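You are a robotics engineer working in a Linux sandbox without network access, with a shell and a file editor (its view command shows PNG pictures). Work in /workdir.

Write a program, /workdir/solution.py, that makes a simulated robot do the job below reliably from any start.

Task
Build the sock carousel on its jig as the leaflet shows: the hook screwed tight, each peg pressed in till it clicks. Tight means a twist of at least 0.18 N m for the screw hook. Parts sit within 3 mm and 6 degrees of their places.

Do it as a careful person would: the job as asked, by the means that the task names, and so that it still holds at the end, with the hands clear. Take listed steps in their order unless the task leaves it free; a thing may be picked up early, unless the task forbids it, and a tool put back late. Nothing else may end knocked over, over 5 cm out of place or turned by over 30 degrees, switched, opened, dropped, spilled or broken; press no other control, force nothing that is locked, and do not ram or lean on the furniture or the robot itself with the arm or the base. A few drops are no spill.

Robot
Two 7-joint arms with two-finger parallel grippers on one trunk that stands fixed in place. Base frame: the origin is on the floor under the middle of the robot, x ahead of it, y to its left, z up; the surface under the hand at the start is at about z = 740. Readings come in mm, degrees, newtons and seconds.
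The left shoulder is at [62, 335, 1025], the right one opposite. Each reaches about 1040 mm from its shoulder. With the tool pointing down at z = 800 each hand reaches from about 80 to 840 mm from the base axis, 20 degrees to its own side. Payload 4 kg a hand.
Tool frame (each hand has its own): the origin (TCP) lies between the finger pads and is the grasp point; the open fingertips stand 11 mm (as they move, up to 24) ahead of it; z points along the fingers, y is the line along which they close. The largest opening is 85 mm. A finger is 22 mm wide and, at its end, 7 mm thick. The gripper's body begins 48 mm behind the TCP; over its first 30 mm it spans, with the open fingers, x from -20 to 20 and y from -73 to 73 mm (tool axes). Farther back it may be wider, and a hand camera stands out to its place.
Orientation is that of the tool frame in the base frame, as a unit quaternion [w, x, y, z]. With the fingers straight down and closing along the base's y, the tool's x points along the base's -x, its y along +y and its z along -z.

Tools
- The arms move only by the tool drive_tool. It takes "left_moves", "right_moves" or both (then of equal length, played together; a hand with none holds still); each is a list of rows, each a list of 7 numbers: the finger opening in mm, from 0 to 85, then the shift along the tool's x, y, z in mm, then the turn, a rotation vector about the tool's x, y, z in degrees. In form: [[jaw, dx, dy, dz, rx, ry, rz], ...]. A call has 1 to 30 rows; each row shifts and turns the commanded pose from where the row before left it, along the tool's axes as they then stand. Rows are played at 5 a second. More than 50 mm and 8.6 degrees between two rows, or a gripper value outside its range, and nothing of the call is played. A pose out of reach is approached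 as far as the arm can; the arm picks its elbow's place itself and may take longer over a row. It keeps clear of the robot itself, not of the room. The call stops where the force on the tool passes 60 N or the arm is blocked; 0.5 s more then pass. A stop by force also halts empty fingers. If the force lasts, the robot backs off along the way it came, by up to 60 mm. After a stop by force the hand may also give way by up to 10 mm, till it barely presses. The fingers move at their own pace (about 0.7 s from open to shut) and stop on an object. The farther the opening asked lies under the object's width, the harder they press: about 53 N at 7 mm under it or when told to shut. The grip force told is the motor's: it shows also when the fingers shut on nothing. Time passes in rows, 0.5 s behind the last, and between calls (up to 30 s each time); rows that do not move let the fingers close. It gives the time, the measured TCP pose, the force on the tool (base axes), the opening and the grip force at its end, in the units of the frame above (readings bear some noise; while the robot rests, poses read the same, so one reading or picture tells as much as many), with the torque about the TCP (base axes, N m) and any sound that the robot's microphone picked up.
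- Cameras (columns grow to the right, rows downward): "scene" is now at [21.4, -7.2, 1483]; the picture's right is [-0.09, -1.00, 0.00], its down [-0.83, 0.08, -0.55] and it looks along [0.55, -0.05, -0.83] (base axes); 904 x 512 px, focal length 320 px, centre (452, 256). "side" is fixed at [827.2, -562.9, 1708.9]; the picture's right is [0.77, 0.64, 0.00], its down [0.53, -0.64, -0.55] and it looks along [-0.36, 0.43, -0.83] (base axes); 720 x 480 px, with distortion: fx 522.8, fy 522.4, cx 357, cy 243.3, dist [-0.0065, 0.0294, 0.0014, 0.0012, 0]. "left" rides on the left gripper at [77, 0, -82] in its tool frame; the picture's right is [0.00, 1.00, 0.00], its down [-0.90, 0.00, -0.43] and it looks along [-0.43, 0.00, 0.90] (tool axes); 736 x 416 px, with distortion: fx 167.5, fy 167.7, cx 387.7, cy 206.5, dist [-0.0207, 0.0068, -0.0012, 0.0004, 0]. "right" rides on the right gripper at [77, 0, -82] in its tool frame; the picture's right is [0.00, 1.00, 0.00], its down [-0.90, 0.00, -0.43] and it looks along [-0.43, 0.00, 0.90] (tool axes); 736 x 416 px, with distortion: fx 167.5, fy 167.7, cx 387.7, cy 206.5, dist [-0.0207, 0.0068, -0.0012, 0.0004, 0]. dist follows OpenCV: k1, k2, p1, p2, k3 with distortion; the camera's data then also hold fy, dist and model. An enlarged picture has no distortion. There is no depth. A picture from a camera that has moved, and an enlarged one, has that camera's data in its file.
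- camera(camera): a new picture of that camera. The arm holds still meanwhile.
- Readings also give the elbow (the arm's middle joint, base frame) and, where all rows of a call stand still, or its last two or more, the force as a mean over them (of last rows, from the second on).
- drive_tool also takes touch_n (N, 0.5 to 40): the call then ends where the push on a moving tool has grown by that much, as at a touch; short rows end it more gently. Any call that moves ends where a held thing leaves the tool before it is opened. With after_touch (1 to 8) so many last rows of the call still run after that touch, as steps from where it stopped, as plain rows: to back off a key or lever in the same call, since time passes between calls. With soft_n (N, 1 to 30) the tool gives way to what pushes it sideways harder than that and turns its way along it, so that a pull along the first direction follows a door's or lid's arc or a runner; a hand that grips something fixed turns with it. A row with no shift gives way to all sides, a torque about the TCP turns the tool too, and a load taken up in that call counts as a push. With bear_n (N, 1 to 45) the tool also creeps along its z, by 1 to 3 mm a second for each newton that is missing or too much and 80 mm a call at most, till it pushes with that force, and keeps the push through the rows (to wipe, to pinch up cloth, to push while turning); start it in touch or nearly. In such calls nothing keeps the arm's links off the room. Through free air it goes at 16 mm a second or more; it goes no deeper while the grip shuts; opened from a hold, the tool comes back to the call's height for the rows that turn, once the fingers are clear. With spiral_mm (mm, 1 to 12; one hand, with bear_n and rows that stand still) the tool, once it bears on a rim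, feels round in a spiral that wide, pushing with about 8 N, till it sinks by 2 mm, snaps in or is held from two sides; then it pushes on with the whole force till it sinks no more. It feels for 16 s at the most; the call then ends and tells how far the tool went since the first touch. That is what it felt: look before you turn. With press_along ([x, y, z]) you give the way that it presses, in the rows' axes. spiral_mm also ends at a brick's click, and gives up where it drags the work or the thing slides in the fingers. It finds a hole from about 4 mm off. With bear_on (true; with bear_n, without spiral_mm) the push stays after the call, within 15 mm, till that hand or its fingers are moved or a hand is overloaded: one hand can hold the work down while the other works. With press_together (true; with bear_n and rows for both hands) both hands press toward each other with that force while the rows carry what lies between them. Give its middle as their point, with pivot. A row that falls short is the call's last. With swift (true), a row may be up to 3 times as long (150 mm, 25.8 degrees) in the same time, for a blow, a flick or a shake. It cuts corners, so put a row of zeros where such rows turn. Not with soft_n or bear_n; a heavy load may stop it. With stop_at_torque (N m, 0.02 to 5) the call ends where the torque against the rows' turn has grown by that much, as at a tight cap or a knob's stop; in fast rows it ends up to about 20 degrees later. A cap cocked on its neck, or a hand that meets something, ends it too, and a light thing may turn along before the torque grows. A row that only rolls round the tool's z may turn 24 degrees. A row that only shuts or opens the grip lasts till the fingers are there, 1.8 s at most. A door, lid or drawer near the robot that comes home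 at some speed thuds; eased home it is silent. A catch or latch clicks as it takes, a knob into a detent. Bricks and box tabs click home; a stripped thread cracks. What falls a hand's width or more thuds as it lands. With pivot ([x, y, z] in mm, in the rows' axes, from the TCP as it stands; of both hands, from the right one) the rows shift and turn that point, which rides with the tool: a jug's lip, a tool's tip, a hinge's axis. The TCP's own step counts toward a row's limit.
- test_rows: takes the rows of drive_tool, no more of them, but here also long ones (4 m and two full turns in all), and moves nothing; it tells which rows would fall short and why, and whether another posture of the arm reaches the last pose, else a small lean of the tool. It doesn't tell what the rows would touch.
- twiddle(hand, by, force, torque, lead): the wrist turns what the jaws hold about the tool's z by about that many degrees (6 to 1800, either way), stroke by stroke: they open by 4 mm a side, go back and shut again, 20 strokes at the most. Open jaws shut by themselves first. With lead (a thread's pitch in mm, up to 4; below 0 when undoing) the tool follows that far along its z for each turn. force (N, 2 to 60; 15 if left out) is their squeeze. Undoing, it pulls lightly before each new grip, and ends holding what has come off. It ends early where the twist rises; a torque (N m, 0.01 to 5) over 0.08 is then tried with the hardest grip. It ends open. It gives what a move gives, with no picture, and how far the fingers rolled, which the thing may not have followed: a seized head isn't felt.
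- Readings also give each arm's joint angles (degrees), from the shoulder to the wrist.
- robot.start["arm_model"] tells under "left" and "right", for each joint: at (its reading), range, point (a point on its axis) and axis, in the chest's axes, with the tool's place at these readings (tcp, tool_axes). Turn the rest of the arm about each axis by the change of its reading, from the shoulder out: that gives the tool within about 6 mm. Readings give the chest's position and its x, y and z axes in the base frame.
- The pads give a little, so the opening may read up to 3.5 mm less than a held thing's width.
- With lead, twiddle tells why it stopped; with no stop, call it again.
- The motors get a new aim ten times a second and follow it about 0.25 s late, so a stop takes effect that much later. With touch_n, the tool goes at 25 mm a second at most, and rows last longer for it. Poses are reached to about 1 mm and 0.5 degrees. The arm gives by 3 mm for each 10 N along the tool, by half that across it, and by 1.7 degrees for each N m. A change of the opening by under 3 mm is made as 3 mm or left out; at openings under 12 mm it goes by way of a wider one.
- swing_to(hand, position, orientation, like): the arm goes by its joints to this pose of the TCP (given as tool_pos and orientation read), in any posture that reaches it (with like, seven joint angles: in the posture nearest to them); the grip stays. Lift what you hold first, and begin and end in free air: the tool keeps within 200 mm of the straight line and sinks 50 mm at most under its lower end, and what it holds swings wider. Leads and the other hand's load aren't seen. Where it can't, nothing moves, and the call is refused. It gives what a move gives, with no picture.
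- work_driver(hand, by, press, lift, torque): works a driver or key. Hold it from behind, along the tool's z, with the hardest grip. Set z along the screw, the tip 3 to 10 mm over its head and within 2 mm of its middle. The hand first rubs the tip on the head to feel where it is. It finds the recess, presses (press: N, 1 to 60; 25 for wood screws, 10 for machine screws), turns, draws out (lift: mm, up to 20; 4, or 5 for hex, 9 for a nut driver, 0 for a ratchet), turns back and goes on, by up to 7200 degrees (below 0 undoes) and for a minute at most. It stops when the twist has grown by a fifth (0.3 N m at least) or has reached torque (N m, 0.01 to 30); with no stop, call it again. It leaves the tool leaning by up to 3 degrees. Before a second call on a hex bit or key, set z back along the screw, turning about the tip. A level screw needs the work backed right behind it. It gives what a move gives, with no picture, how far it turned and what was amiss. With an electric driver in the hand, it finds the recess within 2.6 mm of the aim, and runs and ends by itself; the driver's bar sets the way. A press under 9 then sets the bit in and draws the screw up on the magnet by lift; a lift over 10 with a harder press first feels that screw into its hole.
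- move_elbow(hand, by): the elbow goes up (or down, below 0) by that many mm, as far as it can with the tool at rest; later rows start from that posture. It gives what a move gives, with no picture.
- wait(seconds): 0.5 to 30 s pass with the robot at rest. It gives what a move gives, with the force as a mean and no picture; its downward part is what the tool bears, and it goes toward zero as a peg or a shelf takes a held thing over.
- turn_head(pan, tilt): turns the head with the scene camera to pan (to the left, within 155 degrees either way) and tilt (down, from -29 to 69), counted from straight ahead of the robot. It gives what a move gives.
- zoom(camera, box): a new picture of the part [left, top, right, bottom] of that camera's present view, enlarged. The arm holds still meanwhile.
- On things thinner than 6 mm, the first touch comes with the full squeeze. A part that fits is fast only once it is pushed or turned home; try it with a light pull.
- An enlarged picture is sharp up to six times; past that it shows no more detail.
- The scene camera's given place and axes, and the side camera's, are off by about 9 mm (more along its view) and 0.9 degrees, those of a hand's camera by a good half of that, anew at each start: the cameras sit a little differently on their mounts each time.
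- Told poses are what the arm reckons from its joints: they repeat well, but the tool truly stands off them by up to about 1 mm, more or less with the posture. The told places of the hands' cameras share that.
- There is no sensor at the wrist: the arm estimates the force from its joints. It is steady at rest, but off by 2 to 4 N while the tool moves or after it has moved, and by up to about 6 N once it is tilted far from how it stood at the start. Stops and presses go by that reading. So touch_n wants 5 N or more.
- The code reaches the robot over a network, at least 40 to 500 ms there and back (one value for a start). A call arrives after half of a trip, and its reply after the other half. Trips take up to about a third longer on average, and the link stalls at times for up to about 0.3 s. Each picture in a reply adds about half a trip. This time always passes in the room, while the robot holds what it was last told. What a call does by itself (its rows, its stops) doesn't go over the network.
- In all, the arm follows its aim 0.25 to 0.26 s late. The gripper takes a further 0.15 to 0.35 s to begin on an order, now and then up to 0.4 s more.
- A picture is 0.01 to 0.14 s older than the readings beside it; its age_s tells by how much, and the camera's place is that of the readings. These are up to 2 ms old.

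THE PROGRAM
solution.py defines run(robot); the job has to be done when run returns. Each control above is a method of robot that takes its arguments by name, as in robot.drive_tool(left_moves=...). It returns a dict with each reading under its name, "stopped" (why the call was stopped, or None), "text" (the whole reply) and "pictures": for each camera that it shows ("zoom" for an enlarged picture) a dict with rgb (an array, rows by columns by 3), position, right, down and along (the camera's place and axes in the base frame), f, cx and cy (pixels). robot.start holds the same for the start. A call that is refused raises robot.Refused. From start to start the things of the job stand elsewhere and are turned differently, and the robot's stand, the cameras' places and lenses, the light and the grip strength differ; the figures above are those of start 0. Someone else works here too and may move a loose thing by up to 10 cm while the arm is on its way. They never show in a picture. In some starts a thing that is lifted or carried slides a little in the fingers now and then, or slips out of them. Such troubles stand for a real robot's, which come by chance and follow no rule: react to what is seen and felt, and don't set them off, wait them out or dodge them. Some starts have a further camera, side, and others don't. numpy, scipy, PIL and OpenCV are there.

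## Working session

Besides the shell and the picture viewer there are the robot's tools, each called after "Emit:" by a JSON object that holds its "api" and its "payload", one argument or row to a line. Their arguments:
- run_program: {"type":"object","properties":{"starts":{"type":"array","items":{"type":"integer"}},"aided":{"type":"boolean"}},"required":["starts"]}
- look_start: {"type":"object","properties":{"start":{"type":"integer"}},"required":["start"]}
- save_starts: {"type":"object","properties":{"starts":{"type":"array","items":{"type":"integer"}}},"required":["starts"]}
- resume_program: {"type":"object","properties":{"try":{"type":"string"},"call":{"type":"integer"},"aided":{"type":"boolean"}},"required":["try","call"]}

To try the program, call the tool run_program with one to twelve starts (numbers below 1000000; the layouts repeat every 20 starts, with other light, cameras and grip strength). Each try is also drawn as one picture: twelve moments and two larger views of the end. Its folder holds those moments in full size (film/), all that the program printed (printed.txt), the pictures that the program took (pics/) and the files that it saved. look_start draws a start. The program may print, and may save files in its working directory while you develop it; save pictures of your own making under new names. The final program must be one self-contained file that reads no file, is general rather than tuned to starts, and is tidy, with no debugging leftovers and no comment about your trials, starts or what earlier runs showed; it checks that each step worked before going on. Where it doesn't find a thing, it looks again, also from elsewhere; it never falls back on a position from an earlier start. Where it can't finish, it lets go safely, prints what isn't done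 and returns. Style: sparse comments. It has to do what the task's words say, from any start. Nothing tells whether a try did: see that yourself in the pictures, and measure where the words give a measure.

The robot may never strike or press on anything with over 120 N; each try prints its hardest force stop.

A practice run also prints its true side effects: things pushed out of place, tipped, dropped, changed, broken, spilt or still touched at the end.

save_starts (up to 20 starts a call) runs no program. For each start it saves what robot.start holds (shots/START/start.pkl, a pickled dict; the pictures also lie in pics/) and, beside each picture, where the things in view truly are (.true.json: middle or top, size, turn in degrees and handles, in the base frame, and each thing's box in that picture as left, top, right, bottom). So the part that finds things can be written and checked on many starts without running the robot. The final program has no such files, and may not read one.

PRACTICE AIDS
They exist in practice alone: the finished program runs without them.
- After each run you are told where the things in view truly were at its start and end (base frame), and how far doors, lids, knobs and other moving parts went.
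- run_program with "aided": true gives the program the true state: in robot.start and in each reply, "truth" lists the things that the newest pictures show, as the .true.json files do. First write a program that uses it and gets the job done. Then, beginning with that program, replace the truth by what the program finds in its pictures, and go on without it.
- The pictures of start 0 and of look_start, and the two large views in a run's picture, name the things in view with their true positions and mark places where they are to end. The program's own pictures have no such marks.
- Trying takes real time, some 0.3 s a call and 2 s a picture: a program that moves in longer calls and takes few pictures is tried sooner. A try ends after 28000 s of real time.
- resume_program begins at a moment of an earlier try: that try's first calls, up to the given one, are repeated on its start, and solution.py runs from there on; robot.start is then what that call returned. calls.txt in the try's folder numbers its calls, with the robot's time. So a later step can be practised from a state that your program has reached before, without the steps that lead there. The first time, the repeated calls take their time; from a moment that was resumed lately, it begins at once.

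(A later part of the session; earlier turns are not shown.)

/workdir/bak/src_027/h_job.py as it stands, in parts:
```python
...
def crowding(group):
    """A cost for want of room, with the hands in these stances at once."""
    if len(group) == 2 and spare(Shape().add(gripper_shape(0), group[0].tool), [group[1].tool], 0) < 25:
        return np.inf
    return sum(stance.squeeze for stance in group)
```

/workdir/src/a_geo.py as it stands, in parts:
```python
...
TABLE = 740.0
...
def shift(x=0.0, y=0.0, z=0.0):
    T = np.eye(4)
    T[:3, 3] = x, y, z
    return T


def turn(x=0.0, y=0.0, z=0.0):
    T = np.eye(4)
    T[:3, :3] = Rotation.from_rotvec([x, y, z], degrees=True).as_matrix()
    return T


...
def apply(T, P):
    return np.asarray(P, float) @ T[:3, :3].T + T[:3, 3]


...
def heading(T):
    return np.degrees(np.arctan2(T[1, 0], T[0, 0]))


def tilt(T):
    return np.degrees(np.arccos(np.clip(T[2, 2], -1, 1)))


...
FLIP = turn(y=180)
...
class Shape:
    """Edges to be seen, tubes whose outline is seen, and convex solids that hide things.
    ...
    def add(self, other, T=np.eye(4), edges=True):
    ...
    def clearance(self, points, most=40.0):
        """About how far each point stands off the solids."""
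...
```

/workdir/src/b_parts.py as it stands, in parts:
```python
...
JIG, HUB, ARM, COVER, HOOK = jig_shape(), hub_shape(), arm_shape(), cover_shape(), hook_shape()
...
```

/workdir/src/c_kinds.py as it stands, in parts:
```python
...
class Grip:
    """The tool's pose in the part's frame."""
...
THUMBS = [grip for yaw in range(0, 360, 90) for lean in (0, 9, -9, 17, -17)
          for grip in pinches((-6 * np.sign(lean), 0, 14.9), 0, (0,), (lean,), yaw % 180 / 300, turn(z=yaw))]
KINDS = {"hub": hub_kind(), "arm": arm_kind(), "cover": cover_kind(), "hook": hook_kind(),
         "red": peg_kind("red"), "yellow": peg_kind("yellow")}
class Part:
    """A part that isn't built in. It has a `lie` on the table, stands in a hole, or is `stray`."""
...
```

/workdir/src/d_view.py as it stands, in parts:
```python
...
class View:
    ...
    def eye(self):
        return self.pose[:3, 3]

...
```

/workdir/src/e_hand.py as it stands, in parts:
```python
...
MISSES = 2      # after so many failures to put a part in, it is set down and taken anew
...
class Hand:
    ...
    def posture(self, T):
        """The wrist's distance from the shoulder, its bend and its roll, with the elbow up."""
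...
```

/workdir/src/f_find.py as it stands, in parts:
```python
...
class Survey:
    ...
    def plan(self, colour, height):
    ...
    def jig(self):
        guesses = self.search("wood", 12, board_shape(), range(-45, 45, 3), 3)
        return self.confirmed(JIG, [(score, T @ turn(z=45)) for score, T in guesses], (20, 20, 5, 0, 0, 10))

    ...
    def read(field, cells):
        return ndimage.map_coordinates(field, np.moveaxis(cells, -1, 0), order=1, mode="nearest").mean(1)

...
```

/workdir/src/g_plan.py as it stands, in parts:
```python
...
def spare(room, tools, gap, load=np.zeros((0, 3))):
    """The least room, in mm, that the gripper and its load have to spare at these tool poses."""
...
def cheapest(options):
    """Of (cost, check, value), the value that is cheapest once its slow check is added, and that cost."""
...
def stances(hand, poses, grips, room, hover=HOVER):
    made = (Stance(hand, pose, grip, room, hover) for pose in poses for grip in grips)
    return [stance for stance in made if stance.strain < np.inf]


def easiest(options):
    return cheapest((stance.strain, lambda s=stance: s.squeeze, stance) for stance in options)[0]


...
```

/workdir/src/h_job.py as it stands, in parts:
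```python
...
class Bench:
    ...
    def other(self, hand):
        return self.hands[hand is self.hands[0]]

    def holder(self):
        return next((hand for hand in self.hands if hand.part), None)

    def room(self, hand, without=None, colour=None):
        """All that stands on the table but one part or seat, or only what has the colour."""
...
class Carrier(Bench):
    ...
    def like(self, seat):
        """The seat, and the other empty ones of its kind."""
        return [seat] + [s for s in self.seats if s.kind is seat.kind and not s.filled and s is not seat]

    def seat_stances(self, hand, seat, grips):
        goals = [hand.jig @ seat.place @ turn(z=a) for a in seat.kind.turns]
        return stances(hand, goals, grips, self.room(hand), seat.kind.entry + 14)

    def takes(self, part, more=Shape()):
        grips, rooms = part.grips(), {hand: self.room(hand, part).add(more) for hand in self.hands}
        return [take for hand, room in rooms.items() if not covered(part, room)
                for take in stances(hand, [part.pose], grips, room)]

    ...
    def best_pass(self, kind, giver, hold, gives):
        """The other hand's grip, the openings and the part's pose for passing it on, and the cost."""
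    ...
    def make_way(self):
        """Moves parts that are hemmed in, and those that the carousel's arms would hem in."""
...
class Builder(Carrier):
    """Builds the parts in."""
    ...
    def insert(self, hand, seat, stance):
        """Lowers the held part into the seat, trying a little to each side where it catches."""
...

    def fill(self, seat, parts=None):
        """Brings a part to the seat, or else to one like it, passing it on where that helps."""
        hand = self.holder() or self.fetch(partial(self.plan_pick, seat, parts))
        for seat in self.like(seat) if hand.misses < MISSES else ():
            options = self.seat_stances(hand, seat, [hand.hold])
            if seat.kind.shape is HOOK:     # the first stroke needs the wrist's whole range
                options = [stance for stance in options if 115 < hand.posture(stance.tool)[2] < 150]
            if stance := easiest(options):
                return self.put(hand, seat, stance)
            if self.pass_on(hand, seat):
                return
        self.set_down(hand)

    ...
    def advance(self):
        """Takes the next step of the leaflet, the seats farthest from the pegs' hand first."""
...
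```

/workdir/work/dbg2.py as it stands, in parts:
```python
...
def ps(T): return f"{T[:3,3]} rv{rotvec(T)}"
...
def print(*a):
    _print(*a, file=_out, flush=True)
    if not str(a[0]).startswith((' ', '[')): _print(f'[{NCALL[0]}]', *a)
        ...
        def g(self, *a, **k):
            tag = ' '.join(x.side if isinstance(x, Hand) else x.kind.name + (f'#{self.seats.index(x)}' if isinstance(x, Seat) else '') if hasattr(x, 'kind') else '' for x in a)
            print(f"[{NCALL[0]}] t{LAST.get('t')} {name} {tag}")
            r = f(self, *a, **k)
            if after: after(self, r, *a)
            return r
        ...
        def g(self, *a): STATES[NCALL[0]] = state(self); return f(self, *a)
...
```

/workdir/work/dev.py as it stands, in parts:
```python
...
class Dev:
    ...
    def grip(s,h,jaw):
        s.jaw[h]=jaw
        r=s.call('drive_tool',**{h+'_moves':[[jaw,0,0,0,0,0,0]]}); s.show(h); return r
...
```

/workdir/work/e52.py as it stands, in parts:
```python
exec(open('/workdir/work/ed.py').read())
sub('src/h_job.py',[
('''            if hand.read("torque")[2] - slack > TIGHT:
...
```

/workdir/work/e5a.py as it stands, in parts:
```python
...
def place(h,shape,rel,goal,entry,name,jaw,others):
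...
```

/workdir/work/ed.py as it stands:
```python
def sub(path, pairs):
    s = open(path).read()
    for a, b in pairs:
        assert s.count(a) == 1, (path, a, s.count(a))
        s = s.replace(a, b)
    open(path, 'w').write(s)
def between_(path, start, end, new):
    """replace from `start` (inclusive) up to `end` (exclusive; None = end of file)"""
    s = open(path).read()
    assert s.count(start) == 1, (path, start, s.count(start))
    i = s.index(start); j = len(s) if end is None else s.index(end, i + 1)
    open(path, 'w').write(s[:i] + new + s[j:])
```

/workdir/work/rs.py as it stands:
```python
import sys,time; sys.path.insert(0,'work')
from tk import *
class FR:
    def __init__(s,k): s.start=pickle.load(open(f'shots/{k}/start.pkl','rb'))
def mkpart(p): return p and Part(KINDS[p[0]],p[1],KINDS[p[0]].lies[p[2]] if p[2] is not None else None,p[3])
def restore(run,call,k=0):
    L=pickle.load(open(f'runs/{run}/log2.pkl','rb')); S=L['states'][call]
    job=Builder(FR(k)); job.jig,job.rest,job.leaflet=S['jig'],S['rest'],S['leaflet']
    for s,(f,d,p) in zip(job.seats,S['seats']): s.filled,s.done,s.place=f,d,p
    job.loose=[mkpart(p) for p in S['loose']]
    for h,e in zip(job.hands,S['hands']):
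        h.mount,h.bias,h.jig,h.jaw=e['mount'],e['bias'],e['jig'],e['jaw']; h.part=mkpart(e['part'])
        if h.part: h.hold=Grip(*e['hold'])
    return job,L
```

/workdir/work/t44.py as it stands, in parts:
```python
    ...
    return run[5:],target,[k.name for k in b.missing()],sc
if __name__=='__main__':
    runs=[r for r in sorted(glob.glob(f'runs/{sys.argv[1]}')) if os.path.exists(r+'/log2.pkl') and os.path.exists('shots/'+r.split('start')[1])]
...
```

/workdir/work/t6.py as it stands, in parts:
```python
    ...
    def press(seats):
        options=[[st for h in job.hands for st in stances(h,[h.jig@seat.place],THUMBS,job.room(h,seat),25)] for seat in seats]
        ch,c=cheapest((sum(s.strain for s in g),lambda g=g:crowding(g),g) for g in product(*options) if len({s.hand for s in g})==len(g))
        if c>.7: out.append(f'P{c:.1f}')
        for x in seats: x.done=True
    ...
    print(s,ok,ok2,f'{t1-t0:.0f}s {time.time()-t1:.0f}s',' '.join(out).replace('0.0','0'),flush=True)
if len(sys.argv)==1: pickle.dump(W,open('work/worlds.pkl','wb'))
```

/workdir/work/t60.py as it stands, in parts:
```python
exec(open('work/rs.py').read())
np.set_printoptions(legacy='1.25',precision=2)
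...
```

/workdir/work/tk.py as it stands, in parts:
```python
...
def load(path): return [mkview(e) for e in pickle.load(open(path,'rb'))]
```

```bash
cd /workdir && python - <<'E'
import sys; sys.path.insert(0,'work')
from ed import *
sub('src/h_job.py',[('''    def fill(self, seat, parts=None):
        """Brings a part to the seat, or else to one like it, passing it on where that helps."""
        hand = self.holder() or self.fetch(partial(self.plan_pick, seat, parts))
        for seat in self.like(seat) if hand.misses < MISSES else ():''','''    def fill(self, wanted, parts=None):
        """Brings a part to the wanted seat, or else to one like it, passing it on where that helps."""
        hand = self.holder() or self.fetch(partial(self.plan_pick, wanted, parts))
        for seat in self.like(wanted) if hand.misses < MISSES else ():''')])
E
nproc; cat > work/t61.py <<'E'
exec(open('work/rs.py').read())
from multiprocessing import Pool
W=pickle.load(open('work/worlds.pkl','rb'))
def one(a):
    s,seed=a; rng=np.random.default_rng(seed*100+s); t0=time.time()
    job=Builder(FR(s)); J,R,Lf,parts=W[s]
    dj,dr=shift(*rng.normal(0,2.5,2)),shift(*rng.normal(0,2.5,2))
    job.jig,job.rest,job.leaflet=dj@J,dr@R,Lf
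    for h in job.hands: h.jig=shift(*rng.normal(0,1,2))@job.jig
    names=[n for n,_,_ in parts if 'peg' in n]
    if seed%2: rng.shuffle(names)
    names=iter(names); K={k.name:k for k in KINDS.values()}
    job.loose=[Part(K[next(names)],dr@T) if 'peg' in n else Part(K[n],shift(*rng.normal(0,2,2))@T,K[n].lies[l]) for n,T,l in parts]
    if seed>=4:     # something was moved
        c=[p for p in job.loose if p.lie]; p=c[rng.integers(len(c))]
        for _ in range(50):
            a=rng.uniform(0,6.3); T=shift(*rng.uniform(40,100)*np.array([np.cos(a),np.sin(a)]))@p.pose
            pts=apply(T,p.kind.shape.cloud)
            if job.room(job.hands[0],p).clearance(pts+(0,0,3)*np.ones(3)*0).min()>-1e9 and Shape().add(job.room(job.hands[0],p),np.eye(4)).clearance(pts[pts[:,2]>TABLE+7]).min()>5: p.pose=T; break
    out=[]
    def fetch(plan):
        part,take=plan(); h=take.hand; job.loose.remove(part); h.part,h.hold,h.misses=part,Grip(take.grip.pose,take.grip.width),0
        out.append(f'{part.kind.name[:3]}:{h.side[0]}{take.strain+take.squeeze:.1f}'); return h
    def put(h,seat,st):
        out[-1]+=f'+{st.strain+st.squeeze:.1f}'; h.part=None; seat.fill(True)
        if seat.kind.shape is HOOK: seat.place=seat.place@turn(z=rng.uniform(0,360))
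    def pass_on(g,seat):
        t=job.other(g); p,c=job.best_pass(g.part.kind,g,g.hold,job.seat_stances(t,seat,seat.kind.grips))
        if p is None: return False
        t.part,t.hold,t.misses=g.part,Grip(p[0].pose,p[0].width),0; g.part=None; out[-1]+=f'>pass{c:.1f}'; return True
    def approach(st,alone=True): pass
    def press(seats):
        options=[[st for h in job.hands for st in stances(h,[h.jig@seat.place],THUMBS,job.room(h,seat),25)] for seat in seats]
        ch,c=cheapest((sum(s.strain for s in g),lambda g=g:crowding(g),g) for g in product(*options) if len({s.hand for s in g})==len(g))
        if c>2: out.append(f'P{c:.1f}')
        for x in seats: x.done=True
    sd=job.set_down
    def set_down(h): out[-1]+='>DOWN'; sd(h)
    for h in job.hands:
        h.go=lambda *a,**k:True; h.grip=lambda j:0
    job.fetch,job.put,job.pass_on,job.press,job.approach,job.set_down=fetch,put,pass_on,press,approach,set_down
    try:
        job.make_way()
        for n in range(70):
            if all(x.done for x in job.seats): break
            job.advance()
        else: out.append('LOOP')
    except Exception as e: out.append(f'EXC {type(e).__name__} {e}')
    return f'{s} {seed} {time.time()-t0:.0f}s n={len(out)} '+' '.join(out).replace('0.0','0')
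if __name__=='__main__':
    with Pool(int(sys.argv[1])) as P:
        for r in P.imap(one,[(s,seed) for seed in map(int,sys.argv[2:]) for s in range(20)]): print(r,flush=True)
E
OMP_NUM_THREADS=1 timeout 570 python work/t61.py $(nproc) 0 1 > work/t61.txt 2>&1; cut -c1-330 work/t61.txt
```

```text
2
0 0 3s n=15 hub:r0+0 arm:l0+0 arm:l0+0 arm:l0+0 arm:l0.1+0 cov:r0+0 hoo:r0.1>pass1.0+0.1 red:l0+0 red:r0+0 red:r0+0 red:r0+0 yel:l0.2+0 yel:r0+0 yel:r0+0 yel:r0+0
1 0 3s n=15 hub:r0+0 arm:l0+0 arm:r0.2+0.2 arm:l0+0 arm:l0+0 cov:r0+0 hoo:r0>pass1.0+0.3 red:r0+0 red:r0+0 red:r0+0 red:r0+0 yel:r0+0 yel:r0+0 yel:r0+0 yel:r0+0
2 0 3s n=15 hub:r0+0 arm:l0+0 arm:r0+0 arm:r0+0 arm:l0.2+0.2 cov:l0.2+0.2 hoo:r0>pass0.7+0.1 red:r0+0 red:r1.1+0 red:r0.6+0.2 red:l0.2+0.2 yel:r0+0 yel:r0+0 yel:r0+0 yel:r0.2+0.2
3 0 4s n=15 hub:l0.4+0 arm:l0+0 arm:r0+0 arm:r0.2+0.2 arm:l0+0 cov:r0.2+0.2 hoo:r0>pass1.0+0.2 red:r0+0 red:r0+0 red:r0+0 red:l0+0 yel:l0.1+0 yel:r0+0 yel:r0+0 yel:r0+0
4 0 4s n=15 hub:r0+0 arm:l0.4+0.2 arm:r0+0 arm:l0+0 arm:l0+0 cov:l0.7+0.7 hoo:r0>pass1.0+0.3 red:r0+0 red:l0+0 red:l0+0 red:r0.1+0 yel:r0+0 yel:r0+0 yel:r0+0 yel:r0.3+0.2
5 0 4s n=15 hub:l0+0 arm:l0+0 arm:l0.2+0.2 arm:l0.9+0 arm:l2.1+0.2 cov:r0+0 hoo:l0>pass1.0+0.3 red:l0+0 red:r0+0 red:l0+0 red:l0+0 yel:l0+0 yel:r0+0 yel:l0+0 yel:r0+0
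6 0 3s n=15 hub:r0.2+0.2 arm:l0+0 arm:l0.3+0 arm:l0+0 arm:l0.4+0.2 cov:r0+0 hoo:l0.8>pass1.0+0.2 red:l0+0 red:r0+0 red:r0+0 red:r0+0 yel:l0.2+0.2 yel:r0+0 yel:r0+0 yel:r0+0
7 0 4s n=15 hub:l0+0 arm:l0+0 arm:r0.3+0.2 arm:l0.5+0.2 arm:l0.2+0 cov:r0+0 hoo:l0>pass1.0+0.3 red:r0+0 red:r0+0 red:l0+0 red:l0.2+0.2 yel:l0+0 yel:r0+0 yel:r0+0 yel:r1.0+0
8 0 3s n=15 hub:r0+0 arm:l0+0 arm:l0+0 arm:r0+0 arm:r0.2+0.2 cov:r0+0 hoo:r0>pass1.0+0.3 red:l0+0 red:r0.3+0 red:l0.2+0.2 red:l1.1+0.2 yel:r0+0 yel:r0+0 yel:r0.6+0 yel:r1.8+0.2
9 0 4s n=15 hub:r0+0 arm:l0+0 arm:r0.4+0.2 arm:l0+0 arm:l0+0 cov:r0+0 hoo:r0>pass1.0+0.2 red:l0+0 red:r0+0 red:l0+0 red:r0.1+0 yel:l0+0 yel:r0+0 yel:l0+0 yel:r0+0
10 0 3s n=15 hub:r0+0 arm:l0+0 arm:r1.0+0.4 arm:l0+0 arm:l0.2+0.2 cov:l0+0 hoo:l0.2>pass1.0+0.4 red:l0+0 red:r0.2+0.2 red:l0+0 red:l0+0 yel:l0+0 yel:r0+0 yel:l0.1+0 yel:l0.2+0.2
11 0 5s n=15 hub:r0.3+0.2 arm:l0+0 arm:l3.1+1.6 arm:l0+0 arm:l0.2+0.2 cov:r0+0 hoo:r0>pass1.0+0.2 red:r0+0 red:r0+0 red:r0+0 red:r0+0 yel:r0.2+0.2 yel:r0+0 yel:r0+0 yel:r0+0
12 0 4s n=15 hub:l0+0 arm:l0+0 arm:r0.6+0 arm:l0+0 arm:l1.7+0.2 cov:l0.6+0.2 hoo:l0>pass1.0+0.4 red:l0+0 red:r0+0 red:l0+0 red:l0+0 yel:l0+0 yel:r0+0 yel:l0+0 yel:l0+0
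13 0 3s n=15 hub:l0.2+0.2 arm:l0+0 arm:l0+0 arm:r0.2+0.2 arm:l0.4+0.2 cov:r0+0 hoo:r0>pass1.0+0.3 red:r0+0 red:r0+0 red:r0+0 red:r0+0 yel:r0+0 yel:r0+0 yel:r0+0 yel:r0+0
14 0 3s n=15 hub:r0+0 arm:l0+0 arm:l0+0 arm:l0+0 arm:l0+0 cov:l0.3+0.2 hoo:r0.6>pass1.0+0.1 red:l0+0 red:r0+0 red:r0+0 red:r0+0 yel:l0.3+0 yel:r0+0 yel:r0+0 yel:r0+0
15 0 3s n=15 hub:r0+0 arm:l0+0 arm:l0.2+0.2 arm:r0.8+0.9 arm:l0+0 cov:r0+0 hoo:l0.2>pass0.7+0.2 red:r0+0 red:r0+0 red:r0+0 red:r0+0 yel:r0+0 yel:r0+0 yel:r0+0 yel:r0+0
16 0 3s n=15 hub:l0+0 arm:l0+0 arm:l0+0 arm:l0.1+0 arm:l0.4+0 cov:l0.2+0.2 hoo:r0.2>pass1.0+0.1 red:r0.2+0.2 red:r0+0 red:r0+0 red:r0+0 yel:r0.7+0.7 yel:r0+0 yel:r0+0 yel:r0+0
17 0 3s n=15 hub:l0+0 arm:l0+0 arm:r0.3+0 arm:r0+0 arm:l1.7+0 cov:r0+0 hoo:l2.6>pass1.6+0.1 red:r0+0 red:r0+0 red:r0+0 red:r0.2+0 yel:r0+0 yel:r0+0 yel:r0+0 yel:r0+0.2
18 0 0s n=1 EXC AttributeError 'FR' object has no attribute 'test_rows'
19 0 3s n=15 hub:r0+0 arm:l0+0 arm:l0+0 arm:r0+0 arm:l0+0 cov:l0+0 hoo:r0.9>pass1.0+0.3 red:r0+0 red:r0+0 red:r0+0 red:r0+0 yel:r0.2+0.2 yel:r0+0 yel:r0+0 yel:r0+0
0 1 3s n=15 hub:r0+0 arm:l0+0 arm:l0+0 arm:l0+0 arm:l0.3+0 cov:r0+0 hoo:r0.3>pass1.0+0.1 red:l0+0 red:r0+0 red:r0+0 red:r0+0 yel:l0.2+0.2 yel:r0+0 yel:r0+0 yel:r0+0
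1 1 3s n=15 hub:r0+0 arm:l0+0 arm:r0.4+0 arm:l0+0 arm:l0+0 cov:r0+0 hoo:r0>pass1.0+0.3 red:r0+0 red:r0+0 red:r0+0 red:r0+0 yel:r0+0 yel:r0+0 yel:r0+0 yel:r0+0
2 1 3s n=15 hub:r0+0 arm:l0+0 arm:r0+0 arm:r0+0 arm:l0.2+0.2 cov:l0.2+0.2 hoo:r0>pass0.7+0.1 red:r0+0 red:r0.4+0 red:l0.2+0.2 red:r1.1+0 yel:r0+0 yel:r0+0 yel:r0+0 yel:r0.6+0.2
3 1 3s n=15 hub:l0.5+0 arm:l0+0 arm:r0+0 arm:r0.2+0.2 arm:l0+0 cov:r0.2+0.2 hoo:r0>pass1.0+0.2 red:r0+0 red:r0+0 red:r0+0 red:r0+0 yel:l0+0 yel:r0+0 yel:r0+0 yel:r0+0
4 1 3s n=15 hub:r0+0 arm:l0+0 arm:l0+0 arm:r0+0 arm:l0.4+0.2 cov:l0.8+0.7 hoo:r0>pass1.0+0.3 red:r0+0 red:r0.4+0.2 red:r0+0 red:r0.2+0 yel:l0+0 yel:r0+0 yel:r0+0 yel:l0+0
5 1 4s n=15 hub:l0+0 arm:l0+0 arm:l0.2+0.2 arm:l0.6+0 arm:l2.1+0.2 cov:r0+0 hoo:l0>pass1.0+0.3 red:l0+0 red:r0+0 red:l0+0 red:l0+0 yel:l0+0 yel:r0+0 yel:r0+0 yel:l0+0
6 1 3s n=15 hub:r0.2+0.2 arm:l0+0 arm:l0.3+0 arm:l0+0 arm:l0.4+0.2 cov:r0+0 hoo:l0.8>pass1.0+0.2 red:l0.2+0.2 red:r0+0 red:r0+0 red:r0+0 yel:l0+0 yel:r0+0 yel:r0+0 yel:r0+0
7 1 3s n=15 hub:l0+0 arm:l0+0 arm:r0.3+0.2 arm:l0.2+0 arm:l0.3+0 cov:r0+0 hoo:l0>pass1.0+0.3 red:r0+0 red:r0+0 red:l0+0 red:l0+0 yel:l0.6+0.2 yel:r0+0 yel:l0+0 yel:l0.2+0.2
8 1 3s n=15 hub:r0+0 arm:l0+0 arm:l0+0 arm:l0.2+0.2 arm:r0.2+0.2 cov:r0+0 hoo:r0>pass1.0+0.3 red:r0+0 red:r1.0+0.2 red:r0.1+0 red:r0.4+0 yel:r0+0 yel:r0+0 yel:r0.2+0.2 yel:r1.8+0
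9 1 3s n=15 hub:r0+0 arm:l0+0 arm:r0.4+0.2 arm:l0+0 arm:l0+0 cov:r0+0 hoo:r0>pass1.0+0.2 red:l0+0 red:r0+0 red:l0+0 red:r0+0 yel:l0+0 yel:r0+0 yel:r0+0 yel:l0+0
10 1 3s n=15 hub:r0+0 arm:l0+0 arm:r1.1+0.4 arm:l0+0 arm:l0.2+0.2 cov:l0+0 hoo:l0.2>pass1.0+0.4 red:l0+0 red:r0+0 red:l0.2+0 red:l0.2+0.2 yel:l0+0 yel:r0.4+0 yel:l0+0 yel:l0+0
11 1 5s n=15 hub:r0.3+0.2 arm:l0+0 arm:l0.2+0.2 arm:l0+0 arm:r1.9+1.6 cov:r0+0 hoo:r0>pass1.0+0.2 red:r0+0 red:r0+0 red:r0+0 red:r0+0 yel:r0.2+0.2 yel:r0+0 yel:r0+0 yel:r0+0
12 1 4s n=15 hub:l0+0 arm:l1.6+0.2 arm:r1.1+0.2 arm:l0+0 arm:l0+0 cov:l0.6+0.2 hoo:l0>pass1.0+0.4 red:l0+0 red:r0+0 red:l0+0 red:l0+0 yel:l0+0 yel:r0+0 yel:l0+0 yel:l0+0
13 1 3s n=15 hub:l0.2+0.2 arm:l0+0 arm:l0+0 arm:r0.2+0.2 arm:l0.4+0.2 cov:r0+0 hoo:r0>pass1.0+0.3 red:r0+0 red:r0+0 red:r0+0 red:r0+0 yel:r0+0 yel:r0+0 yel:r0+0 yel:r0+0
14 1 3s n=15 hub:r0+0 arm:l0+0 arm:l0+0 arm:l0+0 arm:l0+0 cov:l0.3+0.2 hoo:r0.6>pass1.0+0.1 red:l0.2+0 red:r0+0 red:r0+0 red:r0+0 yel:l0+0 yel:r0+0 yel:r0+0 yel:r0+0
15 1 3s n=15 hub:r0+0 arm:l0+0 arm:l0.2+0.2 arm:r0.8+0.8 arm:l0+0 cov:r0+0 hoo:l0.3>pass0.7+0.2 red:r0+0 red:r0+0 red:r0+0 red:r0+0 yel:r0+0 yel:r0+0 yel:r0+0 yel:r0+0
16 1 3s n=15 hub:l0+0 arm:l0+0 arm:l0+0 arm:l0.1+0 arm:l0.4+0 cov:l0.2+0.2 hoo:r0.2>pass1.0+0.1 red:r0.2+0.2 red:r0+0 red:r0+0 red:r0+0 yel:r0.7+0.7 yel:r0+0 yel:r0+0 yel:r0+0
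17 1 3s n=15 hub:l0+0 arm:l0+0 arm:r0.3+0 arm:r0+0 arm:l1.6+0 cov:r0+0 hoo:l1.7>pass1.6+0.1 red:r0+0 red:r0+0 red:r0+0 red:r0+0 yel:r0+0 yel:r0+0 yel:r0+0 yel:r0.2+0.1
18 1 3s n=21 cov:l3.0>DOWN hub:r0.2+0.3 arm:l0+0 arm:l0+0.2 arm:l0+0 arm:l0.8+0.2 cov:l0.2+0.2 hoo:r0.2>pass1.0+0.3 red:r0+0 red:l0+0 red:r0+0 red:l0.2+0.2 red:r0+0 red:l0+0 red:r0+0 yel:l1.1+0.7 yel:r0+0 yel:l0.7+0.7 yel:r0+0 yel:l0+0 yel:r0+0
19 1 3s n=15 hub:r0+0 arm:l0+0 arm:l0+0 arm:r0+0 arm:l0+0 cov:l0+0 hoo:r0.9>pass1.0+0.3 red:r0+0 red:r0+0 red:r0+0 red:r0+0 yel:r0.2+0.2 yel:r0+0 yel:r0+0 yel:r0+0
```

```bash
cd /workdir && cat > work/t62.py <<'E'
exec(open('work/rs.py').read())
np.set_printoptions(legacy='1.25',precision=2)
job,L=restore('052_start18',0)
W=pickle.load(open('work/worlds.pkl','rb')); J,R,Lf,parts=W[18]
K={k.name:k for k in KINDS.values()}
job.jig,job.rest,job.leaflet=J,R,Lf
for h in job.hands: h.jig=J
job.loose=[Part(K[n],T,None if l is None else K[n].lies[l]) for n,T,l in parts]
p=next(p for p in job.loose if p.kind.shape is COVER); print(ps(p.pose),ps(J),ps(Lf))
T0=p.pose
for dx in (-8,-4,0,4,8,20):
    row=[]
    for dy in (-12,-8,-4,0,4,8,12):
        p.pose=shift(dx,dy)@T0; e=easiest(job.takes(p)); row.append('  --  ' if e is None else f'{e.hand.side[0]}{e.strain:.1f}+{e.squeeze:.1f}')
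    print(dx,row)
p.pose=T0
for t in sorted(job.takes(p),key=lambda t:t.strain): print(t.hand.side, np.round(t.hand.posture(t.tool)), round(tilt(t.tool@FLIP)), round(heading(t.tool)), round(t.strain,1), t.squeeze, round(spare(t.room,[shift(z=z)@t.tool for z in (3,18,38,60)],66),1))
E
python work/t62.py; sed -n '/^def gripper_shape/,/^def finger_reach/p;/^def gripper_cloud/,/^$/p' src/b_parts.py
```

```text
[797.92  13.05 740.  ] rv[0.   0.   0.29] [612.64 105.49 740.  ] rv[ 0.    0.   44.77] [881.72  64.18 740.  ] rv[ 0.    0.   -1.78]
-8 ['l3.0+0.0', 'l2.9+0.0', 'r2.3+1.8', 'r2.4+1.8', '  --  ', '  --  ', 'l2.5+1.9']
-4 ['r2.3+0.1', 'l3.2+0.0', 'l3.1+0.0', 'l3.0+1.4', '  --  ', 'l2.8+1.9', 'l2.7+0.1']
0 ['r2.5+0.0', 'r2.5+0.0', 'l2.2+0.3', 'l3.2+0.0', 'l3.1+1.4', 'l1.6+1.5', 'l2.1+0.0']
4 ['l2.4+0.0', 'l2.6+0.0', 'l2.5+0.0', 'l2.4+0.3', 'l2.3+0.8', 'l1.6+0.0', 'l1.6+0.2']
8 ['r1.7+0.0', 'l2.5+0.0', 'r1.7+1.2', 'l2.6+0.0', 'l1.7+0.5', 'l1.6+0.0', 'l1.6+0.0']
20 ['l1.9+0.0', 'r2.0+0.0', 'l2.0+0.0', 'l2.0+0.0', 'l1.9+0.0', 'l1.9+0.0', 'l1.9+0.0']
left [665.  37.   7.] 25 -20 1.6 inf -9.6
left [671.  40. -29.] 25 -40 1.6 inf -4.8
right [676.  40.  -9.] 25 20 1.6 inf -7.1
left [679.  44.  42.] 25 0 1.7 inf -10.5
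right [681.  43.  27.] 25 40 1.7 inf -7.4
right [691.  48. -43.] 25 0 2.0 inf -10.5
left [708.  58.   6.] 17 -20 2.1 inf -0.2
left [ 679.   44. -138.] 25 -180 2.2 inf -12.7
left [696.  53. -59.] 25 -60 2.2 inf -4.3
left [671.  40. 151.] 25 140 2.3 inf -3.7
left [712.  60. -23.] 17 -40 2.4 inf -4.2
left [696.  53. 121.] 25 120 2.4 inf -4.3
right [ 681.   43. -153.] 25 -140 2.5 inf -7.4
right [691.  48. 137.] 25 -180 2.5 inf -12.7
right [705.  55.  57.] 25 60 2.7 1.7819334048858964 1.2
right [ 705.   55. -123.] 25 -120 2.9 1.7819334048858964 1.2
left [710.  60.  69.] 25 20 3.0 inf -7.1
left [ 710.   60. -111.] 25 -160 3.0 inf -0.7
left [712.  60. 157.] 17 140 3.2 0.0 3.8
def gripper_shape(gap, camera=True):
    s = Shape()
    for box in gripper_boxes(gap)[:None if camera else 7]:
        s.block(*box)
    return s


@cache
def gripper_cloud(gap):
def gripper_cloud(gap):
    """Points on the gripper, and the room that each needs."""
    """Points on the gripper, and the room that each needs."""
    points, needs = [], []
    points, needs = [], []
    for k, box in enumerate(gripper_boxes(gap)):
    for k, box in enumerate(gripper_boxes(gap)):
        low, high = np.reshape(box, (3, 2)).T
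        low, high = np.reshape(box, (3, 2)).T
        step = 7 if k < 2 else 13 if k < 8 else 24
        step = 7 if k < 2 else 13 if k < 8 else 24
        grid = np.stack(np.meshgrid(*[np.linspace(a, b, int((b - a) / step) + 2) for a, b in zip(low, high)]), -1)
        grid = np.stack(np.meshgrid(*[np.linspace(a, b, int((b - a) / step) + 2) for a, b in zip(low, high)]), -1)
        points.append(grid[((grid == low) | (grid == high)).any(-1)])
        points.append(grid[((grid == low) | (grid == high)).any(-1)])
        needs.append(np.full(len(points[-1]), 1.5 if k < 2 else 4.0 if k < 6 else 7.0))
        needs.append(np.full(len(points[-1]), 1.5 if k < 2 else 4.0 if k < 6 else 7.0))
    return np.vstack(points), np.concatenate(needs)
    return np.vstack(points), np.concatenate(needs)



SLOTS = {"red": 4.2, "yellow": 56.1}
JIG, HUB, ARM, COVER, HOOK = jig_shape(), hub_shape(), arm_shape(), cover_shape(), hook_shape()
HEAD, PEG, REST, LEAFLET = peg_head_shape(), peg_shape(), rest_shape(), leaflet_shape()
HOLES = [shift(x, y, 70) for x in (-75, -25, 25, 75) for y in (-30, 30)]
CAMERA = shift(77, 0, -82) @ turn(z=90) @ turn(x=-25.55)
```

```bash
cd /workdir && grep -v -E "^ +v[0-9]+ " runs/052_start219/trace.txt | grep -E "YAW|twist|stop|force|N|Trying" | cut -c1-200 | head -70
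```

```text
      [83] t139.0 right [462.7   0.9 833.9] F[-0.1, 0.7, 2.3] gap 58 heard None  touch
      [106] t177.4 left [518.9  55.  848.5] F[1.3, 1.0, 0.6] gap 20 heard None  touch
      [127] t213.2 left [517.6 -56.9 849.1] F[0.3, 0.8, 1.1] gap 20 heard None  touch
      [150] t252.3 right [407.8  55.3 850. ] F[-1.7, -0.3, 1.6] gap 20 heard None  touch
Trying again: the hands can't meet to pass the hook.
      [236] t401.9 left [463.   -1.1 918.4] F[0.3, 2.0, 0.0] gap 7 heard None  touch
      twist 221 [462.   -1.8 917. ] F[-0.5  2.9 10.6] Tz 0.03 j7 58.7 gap 6.8 elbow [391.3, 297.0, 1282.1]
      twist 180 [461.9  -1.6 910.2] F[-0.7 -0.3  0.2] Tz 0.11 j7 109.1 gap 6.8 elbow [214.9, 129.9, 1360.9]
      twist 180 [461.8  -1.3 909.4] F[-0.9 -0.6 -0.4] Tz -0.06 j7 122.4 gap 6.8 elbow [178.9, 70.1, 1334.0]
      twist 180 [462.4  -0.8 908.2] F[-0.9 -0.7  0.9] Tz 0.03 j7 124.5 gap 6.8 elbow [176.9, 64.1, 1328.9]
      twist 180 [461.5  -1.2 907.9] F[-0.2 -0.3  0. ] Tz -0.01 j7 125.4 gap 6.8 elbow [172.0, 58.0, 1326.0]
      [258] t468.1 left [462.9  -0.4 907.6] F[1.6, 2.0, -0.2] gap 7 heard None  torque
      twist 180 [462.9  -0.4 907.6] F[ 1.6  2.  -0.2] Tz -0.03 j7 -12.6 gap 6.8 elbow [146.9, -28.0, 1228.0]
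      YAW after -78 [('hub', 4), ('arm', -1), ('arm', -1), ('arm', -1), ('arm', -1)]
      twist 4 [462.6   0.  908. ] F[ 1.   1.6 -0.5] Tz 0.18 j7 -82.5 gap 6.8 elbow [152.0, -52.0, 1175.9]
      YAW after 3.8 [('hub', 0), ('arm', -1), ('arm', 0), ('arm', 0), ('arm', 0)]
      twist 40 [463.7  -0.  907.5] F[-2.8  3.  32.4] Tz 0.1 j7 -52.1 gap 6.8 elbow [152.0, 1.0, 1271.0]
      YAW after 40 [('hub', 0), ('arm', -1), ('arm', 0), ('arm', 0), ('arm', 0)]
      twist 4 [463.8  -0.  907.5] F[-4.5  3.7 32.6] Tz 0.08 j7 -48.2 gap 6.8 elbow [153.0, 3.9, 1274.0]
      twist 4 [463.7  -0.1 907.4] F[-3.   4.6 33.8] Tz 0.04 j7 -45.0 gap 6.8 elbow [153.0, 5.9, 1276.9]
      twist 4 [463.7  -0.2 907.4] F[-4.3  3.8 32.1] Tz -0.05 j7 -41.4 gap 6.8 elbow [154.0, 9.1, 1280.1]
      twist 4 [463.7  -0.2 907.4] F[-4.2  4.6 31.9] Tz 0.03 j7 -38.0 gap 6.8 elbow [154.1, 11.0, 1283.1]
      twist 4 [463.7  -0.2 907.3] F[-4.4  4.2 31.9] Tz 0.02 j7 -34.5 gap 6.8 elbow [155.0, 14.0, 1285.9]
      twist 4 [463.7  -0.3 907.3] F[-3.9  4.4 31.9] Tz 0.0 j7 -31.1 gap 6.8 elbow [156.1, 16.0, 1288.9]
      twist 4 [463.7  -0.3 907.3] F[-4.2  4.2 31.5] Tz 0.07 j7 -27.0 gap 6.8 elbow [155.8, 17.0, 1289.1]
      twist 4 [463.8  -0.1 907.3] F[-4.2  5.3 31.4] Tz 0.01 j7 -23.3 gap 6.8 elbow [156.9, 19.9, 1291.8]
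      twist 4 [464.   -0.2 907.3] F[-5.   5.1 31.3] Tz 0.14 j7 -20.0 gap 6.8 elbow [158.0, 22.9, 1294.9]
      twist 4 [463.8  -0.2 907.2] F[-4.2  4.8 31.8] Tz 0.0 j7 -16.5 gap 6.8 elbow [158.1, 25.1, 1298.1]
      twist 4 [464.   -0.2 907.2] F[-4.8  5.  31.2] Tz -0.04 j7 -12.9 gap 6.8 elbow [160.1, 29.1, 1301.0]
      twist 4 [464.   -0.4 907.2] F[-5.5  5.  31.8] Tz 0.1 j7 -8.7 gap 6.8 elbow [158.9, 28.0, 1300.9]
      twist 4 [463.9  -0.5 907.2] F[-5.1  5.7 31.5] Tz 0.13 j7 -5.6 gap 6.8 elbow [160.0, 31.0, 1303.1]
      twist 4 [464.2  -0.6 907.2] F[-5.4  5.8 31.4] Tz 0.08 j7 -2.3 gap 6.8 elbow [162.0, 33.1, 1304.9]
      twist 4 [464.1  -0.8 907.2] F[-4.   6.3 32.6] Tz 0.06 j7 1.1 gap 6.8 elbow [162.9, 36.0, 1307.8]
      twist 4 [464.1  -0.8 907.1] F[-4.4  5.5 29.8] Tz -0.01 j7 4.8 gap 6.8 elbow [164.0, 38.9, 1311.0]
      twist 4 [464.3  -0.8 907.1] F[-5.7  4.2 31.5] Tz 0.08 j7 8.1 gap 6.8 elbow [166.1, 43.1, 1313.0]
      twist 4 [464.1  -0.8 907.1] F[-4.5  4.1 30.2] Tz -0.03 j7 11.6 gap 6.8 elbow [167.0, 45.8, 1315.9]
      twist 116 [461.4  -1.3 907.1] F[-1.9 -0.6  0.1] Tz -0.04 j7 112.5 gap 6.8 elbow [206.0, 114.9, 1356.1]
      twist 180 [461.9  -0.8 906. ] F[0.4 0.  0.8] Tz 0.09 j7 119.5 gap 6.8 elbow [187.8, 86.1, 1343.0]
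      twist 180 [461.4  -1.3 905.8] F[ 0.  -1.2  0. ] Tz 0.08 j7 120.2 gap 6.8 elbow [185.2, 82.1, 1341.1]
      twist 180 [461.4  -1.3 904.7] F[-0.6 -1.5  0.3] Tz -0.01 j7 121.8 gap 6.8 elbow [181.0, 74.9, 1336.8]
      twist 180 [462.1  -0.7 904.6] F[-0.7  1.4 -0.1] Tz 0.02 j7 122.7 gap 6.8 elbow [179.1, 69.1, 1332.0]
      twist 180 [462.3  -0.6 904.3] F[ 0.3  1.6 -0.1] Tz 0.01 j7 124.1 gap 6.8 elbow [175.8, 62.0, 1327.9]
      [326] t600.2 left [462.8  -0.4 903.7] F[1.0, 3.2, 0.0] gap 7 heard None  torque
      twist 180 [462.8  -0.4 903.7] F[1.  3.2 0. ] Tz -0.14 j7 120.2 gap 6.8 elbow [174.1, 56.0, 1322.9]
      YAW after -78 [('hub', 4), ('arm', 0), ('arm', 0), ('arm', 0), ('arm', 0)]
      twist 4 [462.9  -0.7 903.4] F[ 0.4  1.4 -0.1] Tz -0.09 j7 58.1 gap 6.8 elbow [152.0, -7.9, 1258.0]
      YAW after 3.8 [('hub', 0), ('arm', 0), ('arm', 1), ('arm', -1), ('arm', 0)]
      twist 40 [463.   -0.3 903.2] F[-5.   5.1 33.6] Tz 0.11 j7 84.0 gap 6.8 elbow [178.1, 64.0, 1328.9]
      YAW after 40 [('hub', 0), ('arm', 0), ('arm', 1), ('arm', -1), ('arm', 0)]
      [333] t612.6 left [462.6  -0.2 903. ] F[-1.0, 2.1, -0.3] gap 7 heard None  stopped in row 1 (left hand): the force on the tool passed its limit at 60 N (the readings are from after the stop); th
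      twist 4 [462.6  -0.2 903. ] F[-1.   2.1 -0.3] Tz -0.1 j7 85.3 gap 6.8 elbow [180.2, 67.0, 1331.1]
Trying again: the hand was stopped while it turned the hook.
      [411] t747.1 left [462.7   0.3 907.9] F[1.2, 1.3, -1.1] gap 7 heard None  torque
      twist 218 [462.7   0.3 907.9] F[ 1.2  1.3 -1.1] Tz -0.16 j7 -49.0 gap 6.8 elbow [156.0, 15.9, 1287.9]
      twist 180 [462.1   0.  907.9] F[1.8 1.5 0.3] Tz -0.08 j7 56.8 gap 61.6 elbow [389.8, 298.0, 1283.9]
      YAW after -78 [('hub', 4), ('arm', 0), ('arm', 0), ('arm', 0), ('arm', 0)]
      twist 4 [462.6   0.5 908.2] F[-0.5 -0.7  1. ] Tz -0.02 j7 13.5 gap 6.8 elbow [272.0, 203.0, 1365.9]
      YAW after 3.8 [('hub', 1), ('arm', -1), ('arm', 0), ('arm', -1), ('arm', 0)]
      twist 40 [463.1  -0.4 907.8] F[-6.3  6.2 31.8] Tz 0.23 j7 37.0 gap 6.8 elbow [328.1, 256.2, 1339.9]
      YAW after 40 [('hub', 0), ('arm', -1), ('arm', 0), ('arm', -1), ('arm', 0)]
      twist 4 [463.1  -0.4 907.8] F[-5.7  5.9 32.4] Tz 0.19 j7 40.6 gap 6.8 elbow [329.9, 258.0, 1338.9]
      twist 4 [463.2  -0.4 907.8] F[-6.3  6.1 32.2] Tz 0.04 j7 43.9 gap 6.8 elbow [332.1, 260.1, 1338.2]
      twist 4 [463.4  -0.4 907.8] F[-6.3  5.9 31.3] Tz 0.15 j7 47.6 gap 6.8 elbow [335.0, 262.0, 1336.1]
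      twist 4 [462.8  -0.5 907.5] F[-7.5  6.5 34. ] Tz 0.31 j7 50.8 gap 7.2 elbow [336.1, 263.0, 1335.0]
      YAW after 4 [('hub', -4), ('arm', 0), ('arm', 1), ('arm', 0), ('arm', 0)]
      twist 4 [462.9  -0.5 907.4] F[-7.6  6.6 32.8] Tz 0.25 j7 54.2 gap 6.8 elbow [339.1, 265.0, 1332.8]
      twist 4 [462.9  -0.6 907.4] F[-7.   6.2 31.8] Tz 0.25 j7 57.5 gap 6.8 elbow [341.0, 267.0, 1332.1]
      twist 4 [462.8  -0.6 907.4] F[-7.1  5.9 32.5] Tz 0.32 j7 61.1 gap 6.8 elbow [342.9, 269.0, 1330.0]
      YAW after 4 [('hub', -4), ('arm', 0), ('arm', 0), ('arm', 0), ('arm', 0)]
      twist 4 [462.8  -0.5 907.4] F[-6.4  5.5 31.5] Tz 0.36 j7 64.8 gap 6.8 elbow [345.0, 271.2, 1329.0]
```

```bash
cd /workdir && cat runs/052_start219/printed.txt | cut -c1-300; grep -n -i "force" runs/052_start219/calls.txt | head; sed -n 328,336p runs/052_start219/calls.txt | cut -c1-400; grep -l "passed its limit" runs/*/trace.txt; grep -h "passed its limit" runs/04[5-9]*/trace.txt runs/05*/trace.txt | cut -c1-120; grep -v -E "^ +v[0-9]+ " runs/052_start219/trace.txt | grep -E "YAW|twist|stop|force|N|Trying" | cut -c1-200 | sed -n 70,100p
```

```text
[209] Trying again: the hands can't meet to pass the hook.
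[335] Trying again: the hand was stopped while it turned the hook.
[821] The carousel is built.
[831] real 1800s robot 1451.2 calls 831 views 143
328 596.0 s drive_tool
329 600.2 s drive_tool
330 602.3 s drive_tool
331 602.8 s zoom
332 604.2 s drive_tool
333 604.6 s zoom
334 606.0 s drive_tool
335 607.7 s drive_tool
336 609.4 s drive_tool
runs/033_start32/trace.txt
runs/034_start16/trace.txt
runs/034_start49/trace.txt
runs/047_start219/trace.txt
runs/047_start234/trace.txt
runs/047_start298/trace.txt
runs/052_start219/trace.txt
      [326] t599.7 left [462.5   0.2 901.6] F[3.5, 1.4, -0.8] gap 7 heard None  stopped in row 1 (left hand): the force 
      [299] t555.8 left [512.2  48.8 898.4] F[0.9, -0.5, -0.1] gap 7 heard None  stopped in row 1 (left hand): the force
      [360] t548.7 left [612.8 100.2 901.4] F[0.3, 0.7, 0.9] gap 7 heard None  stopped in row 1 (left hand): the force o
      [333] t612.6 left [462.6  -0.2 903. ] F[-1.0, 2.1, -0.3] gap 7 heard None  stopped in row 1 (left hand): the force
      twist 4 [462.8  -0.5 907.4] F[-6.4  5.5 31.5] Tz 0.36 j7 64.8 gap 6.8 elbow [345.0, 271.2, 1329.0]
      YAW after 4 [('hub', -4), ('arm', 0), ('arm', 0), ('arm', 0), ('arm', 0)]
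      twist 4 [462.8  -0.4 907.2] F[-5.9  5.4 32.4] Tz 0.32 j7 68.0 gap 6.8 elbow [347.1, 272.0, 1326.8]
      YAW after 4 [('hub', -4), ('arm', 0), ('arm', 0), ('arm', 0), ('arm', 0)]
      twist 4 [462.8  -0.4 907.2] F[-6.4  4.8 32.1] Tz 0.22 j7 71.5 gap 6.8 elbow [349.1, 273.8, 1326.2]
      twist 4 [462.8  -0.4 907.2] F[-5.8  4.2 32. ] Tz 0.45 j7 75.0 gap 6.8 elbow [351.0, 276.0, 1324.1]
      YAW after 4 [('hub', -4), ('arm', 0), ('arm', 0), ('arm', 0), ('arm', 0)]
      twist 4 [462.8  -0.5 907.2] F[-5.9  3.7 31.4] Tz 0.47 j7 78.5 gap 6.8 elbow [352.8, 278.0, 1322.0]
      YAW after 4 [('hub', -4), ('arm', 0), ('arm', 0), ('arm', 0), ('arm', 0)]
      twist 4 [462.8  -0.5 907.2] F[-6.   4.3 32. ] Tz 0.47 j7 81.9 gap 6.8 elbow [354.9, 279.0, 1320.0]
      YAW after 4 [('hub', -4), ('arm', 0), ('arm', 0), ('arm', 0), ('arm', 0)]
      twist 4 [462.8  -0.5 907.2] F[-6.1  4.  31.8] Tz 0.49 j7 85.4 gap 6.8 elbow [356.9, 281.2, 1317.8]
      YAW after 4 [('hub', -4), ('arm', 0), ('arm', 0), ('arm', 0), ('arm', 0)]
      twist 4 [462.8  -0.7 907.2] F[-6.2  4.7 33.2] Tz 0.46 j7 89.2 gap 6.8 elbow [360.1, 281.9, 1315.9]
      YAW after 4 [('hub', -4), ('arm', 0), ('arm', 0), ('arm', 0), ('arm', 0)]
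      twist 4 [462.8  -0.7 907.2] F[-5.8  4.3 32.5] Tz 0.53 j7 92.6 gap 6.8 elbow [361.8, 283.0, 1313.9]
      YAW after 4 [('hub', -4), ('arm', 0), ('arm', 0), ('arm', 0), ('arm', 0)]
      twist 4 [462.8  -0.7 907.1] F[-6.   4.8 31.6] Tz 0.65 j7 95.6 gap 6.8 elbow [366.9, 286.1, 1310.1]
      YAW after 4 [('hub', -4), ('arm', 0), ('arm', 0), ('arm', 0), ('arm', 0)]
      twist 4 [462.8  -0.7 907.1] F[-5.7  5.9 32.5] Tz 0.59 j7 98.9 gap 7.2 elbow [367.9, 288.1, 1307.9]
      YAW after 4 [('hub', -4), ('arm', 0), ('arm', 0), ('arm', 0), ('arm', 0)]
      [461] t825.7 left [463.4  -0.2 907.8] F[1.1, 2.0, -0.5] gap 7 heard None  torque
      twist 144 [463.4  -0.2 907.8] F[ 1.1  2.  -0.5] Tz -0.23 j7 10.5 gap 6.8 elbow [151.0, 2.9, 1274.1]
      YAW after -78 [('hub', -1), ('arm', 1), ('arm', 1), ('arm', 1), ('arm', 1)]
      twist 4 [462.9   0.4 907.8] F[1.4 3.7 0.2] Tz 0.2 j7 -58.5 gap 6.8 elbow [149.0, -33.0, 1219.0]
      YAW after 3.8 [('hub', -2), ('arm', 0), ('arm', 0), ('arm', 0), ('arm', 0)]
      twist 40 [463.5  -0.4 907.5] F[-7.1  6.9 31.7] Tz 0.5 j7 -30.1 gap 6.8 elbow [161.0, 31.9, 1303.9]
      YAW after 40 [('hub', -2), ('arm', 0), ('arm', 0), ('arm', 0), ('arm', 0)]
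      twist 4 [463.5  -0.4 907.5] F[-7.6  6.8 32.2] Tz 0.44 j7 -26.5 gap 6.8 elbow [163.0, 35.1, 1306.8]
      YAW after 4 [('hub', -2), ('arm', 0), ('arm', 0), ('arm', 0), ('arm', 0)]
      twist 4 [463.5  -0.4 907.5] F[-7.8  6.7 32. ] Tz 0.52 j7 -23.1 gap 6.8 elbow [163.8, 38.1, 1309.0]
```

```bash
cd /workdir && grep -o -h "limit at [0-9]* N" runs/*/trace.txt | sort | uniq -c; grep -c "passed its limit" runs/04[7-9]*/trace.txt runs/05*/trace.txt | grep -v ":0"; for r in runs/052_*; do echo $r $(grep -c "twist 40" $r/trace.txt) $(grep -c "twist 4 " $r/trace.txt) $(grep "YAW" $r/trace.txt | tail -1); done; cat work/exp_tight.py
```

```text
      7 limit at 60 N
runs/047_start219/trace.txt:1
runs/047_start234/trace.txt:1
runs/047_start298/trace.txt:1
runs/052_start219/trace.txt:1
runs/052_start11 1 18 YAW after 4 [('hub', -1), ('arm', 0), ('arm', 0), ('arm', 0), ('arm', -1)]
runs/052_start12 2 33 YAW after 4 [('hub', -1), ('arm', 0), ('arm', 0), ('arm', 0), ('arm', 0)]
runs/052_start16 2 35 YAW after 4 [('hub', 2), ('arm', -1), ('arm', -1), ('arm', -1), ('arm', -1)]
runs/052_start18 2 25 YAW after 4 [('hub', 1), ('arm', 0), ('arm', -1), ('arm', -1), ('arm', 0)]
runs/052_start21 1 16 YAW after 4 [('hub', -1), ('arm', 0), ('arm', 0), ('arm', 0), ('arm', 0)]
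runs/052_start210 1 10 YAW after 4 [('hub', 0), ('arm', 0), ('arm', 0), ('arm', 0), ('arm', 0)]
runs/052_start219 4 52 YAW after 4 [('hub', -4), ('arm', 0), ('arm', 1), ('arm', 0), ('arm', 0)]
runs/052_start23 1 18 YAW after 4 [('hub', 2), ('arm', -1), ('arm', -1), ('arm', -1), ('arm', -1)]
runs/052_start234 1 17 YAW after 4 [('hub', -1), ('arm', 0), ('arm', 0), ('arm', 0), ('arm', 0)]
runs/052_start298 1 18 YAW after 4 [('hub', 0), ('arm', -1), ('arm', 0), ('arm', 0), ('arm', -1)]
runs/052_start5 1 6 YAW after 4 [('hub', 3), ('arm', -1), ('arm', 1), ('arm', 0), ('arm', 2)]
runs/052_start7 1 9 YAW after 4 [('hub', -1), ('arm', 0), ('arm', 0), ('arm', 0), ('arm', 0)]
PUSH = 20
def run(robot):
    side = 'left'
    def step(tag, rows, jaw=0, look=True):
        r = robot.drive_tool(**{side + '_moves': [[jaw, *x] for x in rows]})
        st = r['stopped']
        r = robot.drive_tool(**{side + '_moves': [[jaw, 0, 0, 0, 0, 0, 0]] * 2})
        y = {}
        for x in robot.zoom(camera=side, box=[0, 0, 736, 416])['truth'] if look else []:
            if x['centre'][2] > 815: y.setdefault(x['name'][-4:], []).append(int(x['yaw']) if x['name'][-3:] not in ('hub', 'arm') else int((x['yaw']) % 90 - 45))
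        print(tag, r[side + '_tool_pos'][2], r[side + '_force'][2], r[side + '_torque'][2], *y.values(), (st or '')[:60])
    step('start', [[0, 0, 0, 0, 0, 0]])
    step('back', [[0, 0, 0, 0, 0, -19.5]] * 4)
    step('mid', [[0, 0, 0, 0, 0, 3.8]])
    step('push', [[0, 0, PUSH / 4, 0, 0, 0]] * 4)
    step('40', [[0, 0, 0, 0, 0, 20]] * 2)
    for k in range(14):
        step('tw', [[0, 0, 0, 0, 0, 4]] * 2)
    step('open', [[0, 0, 0, 0, 0, 0]] * 4, 40)
```

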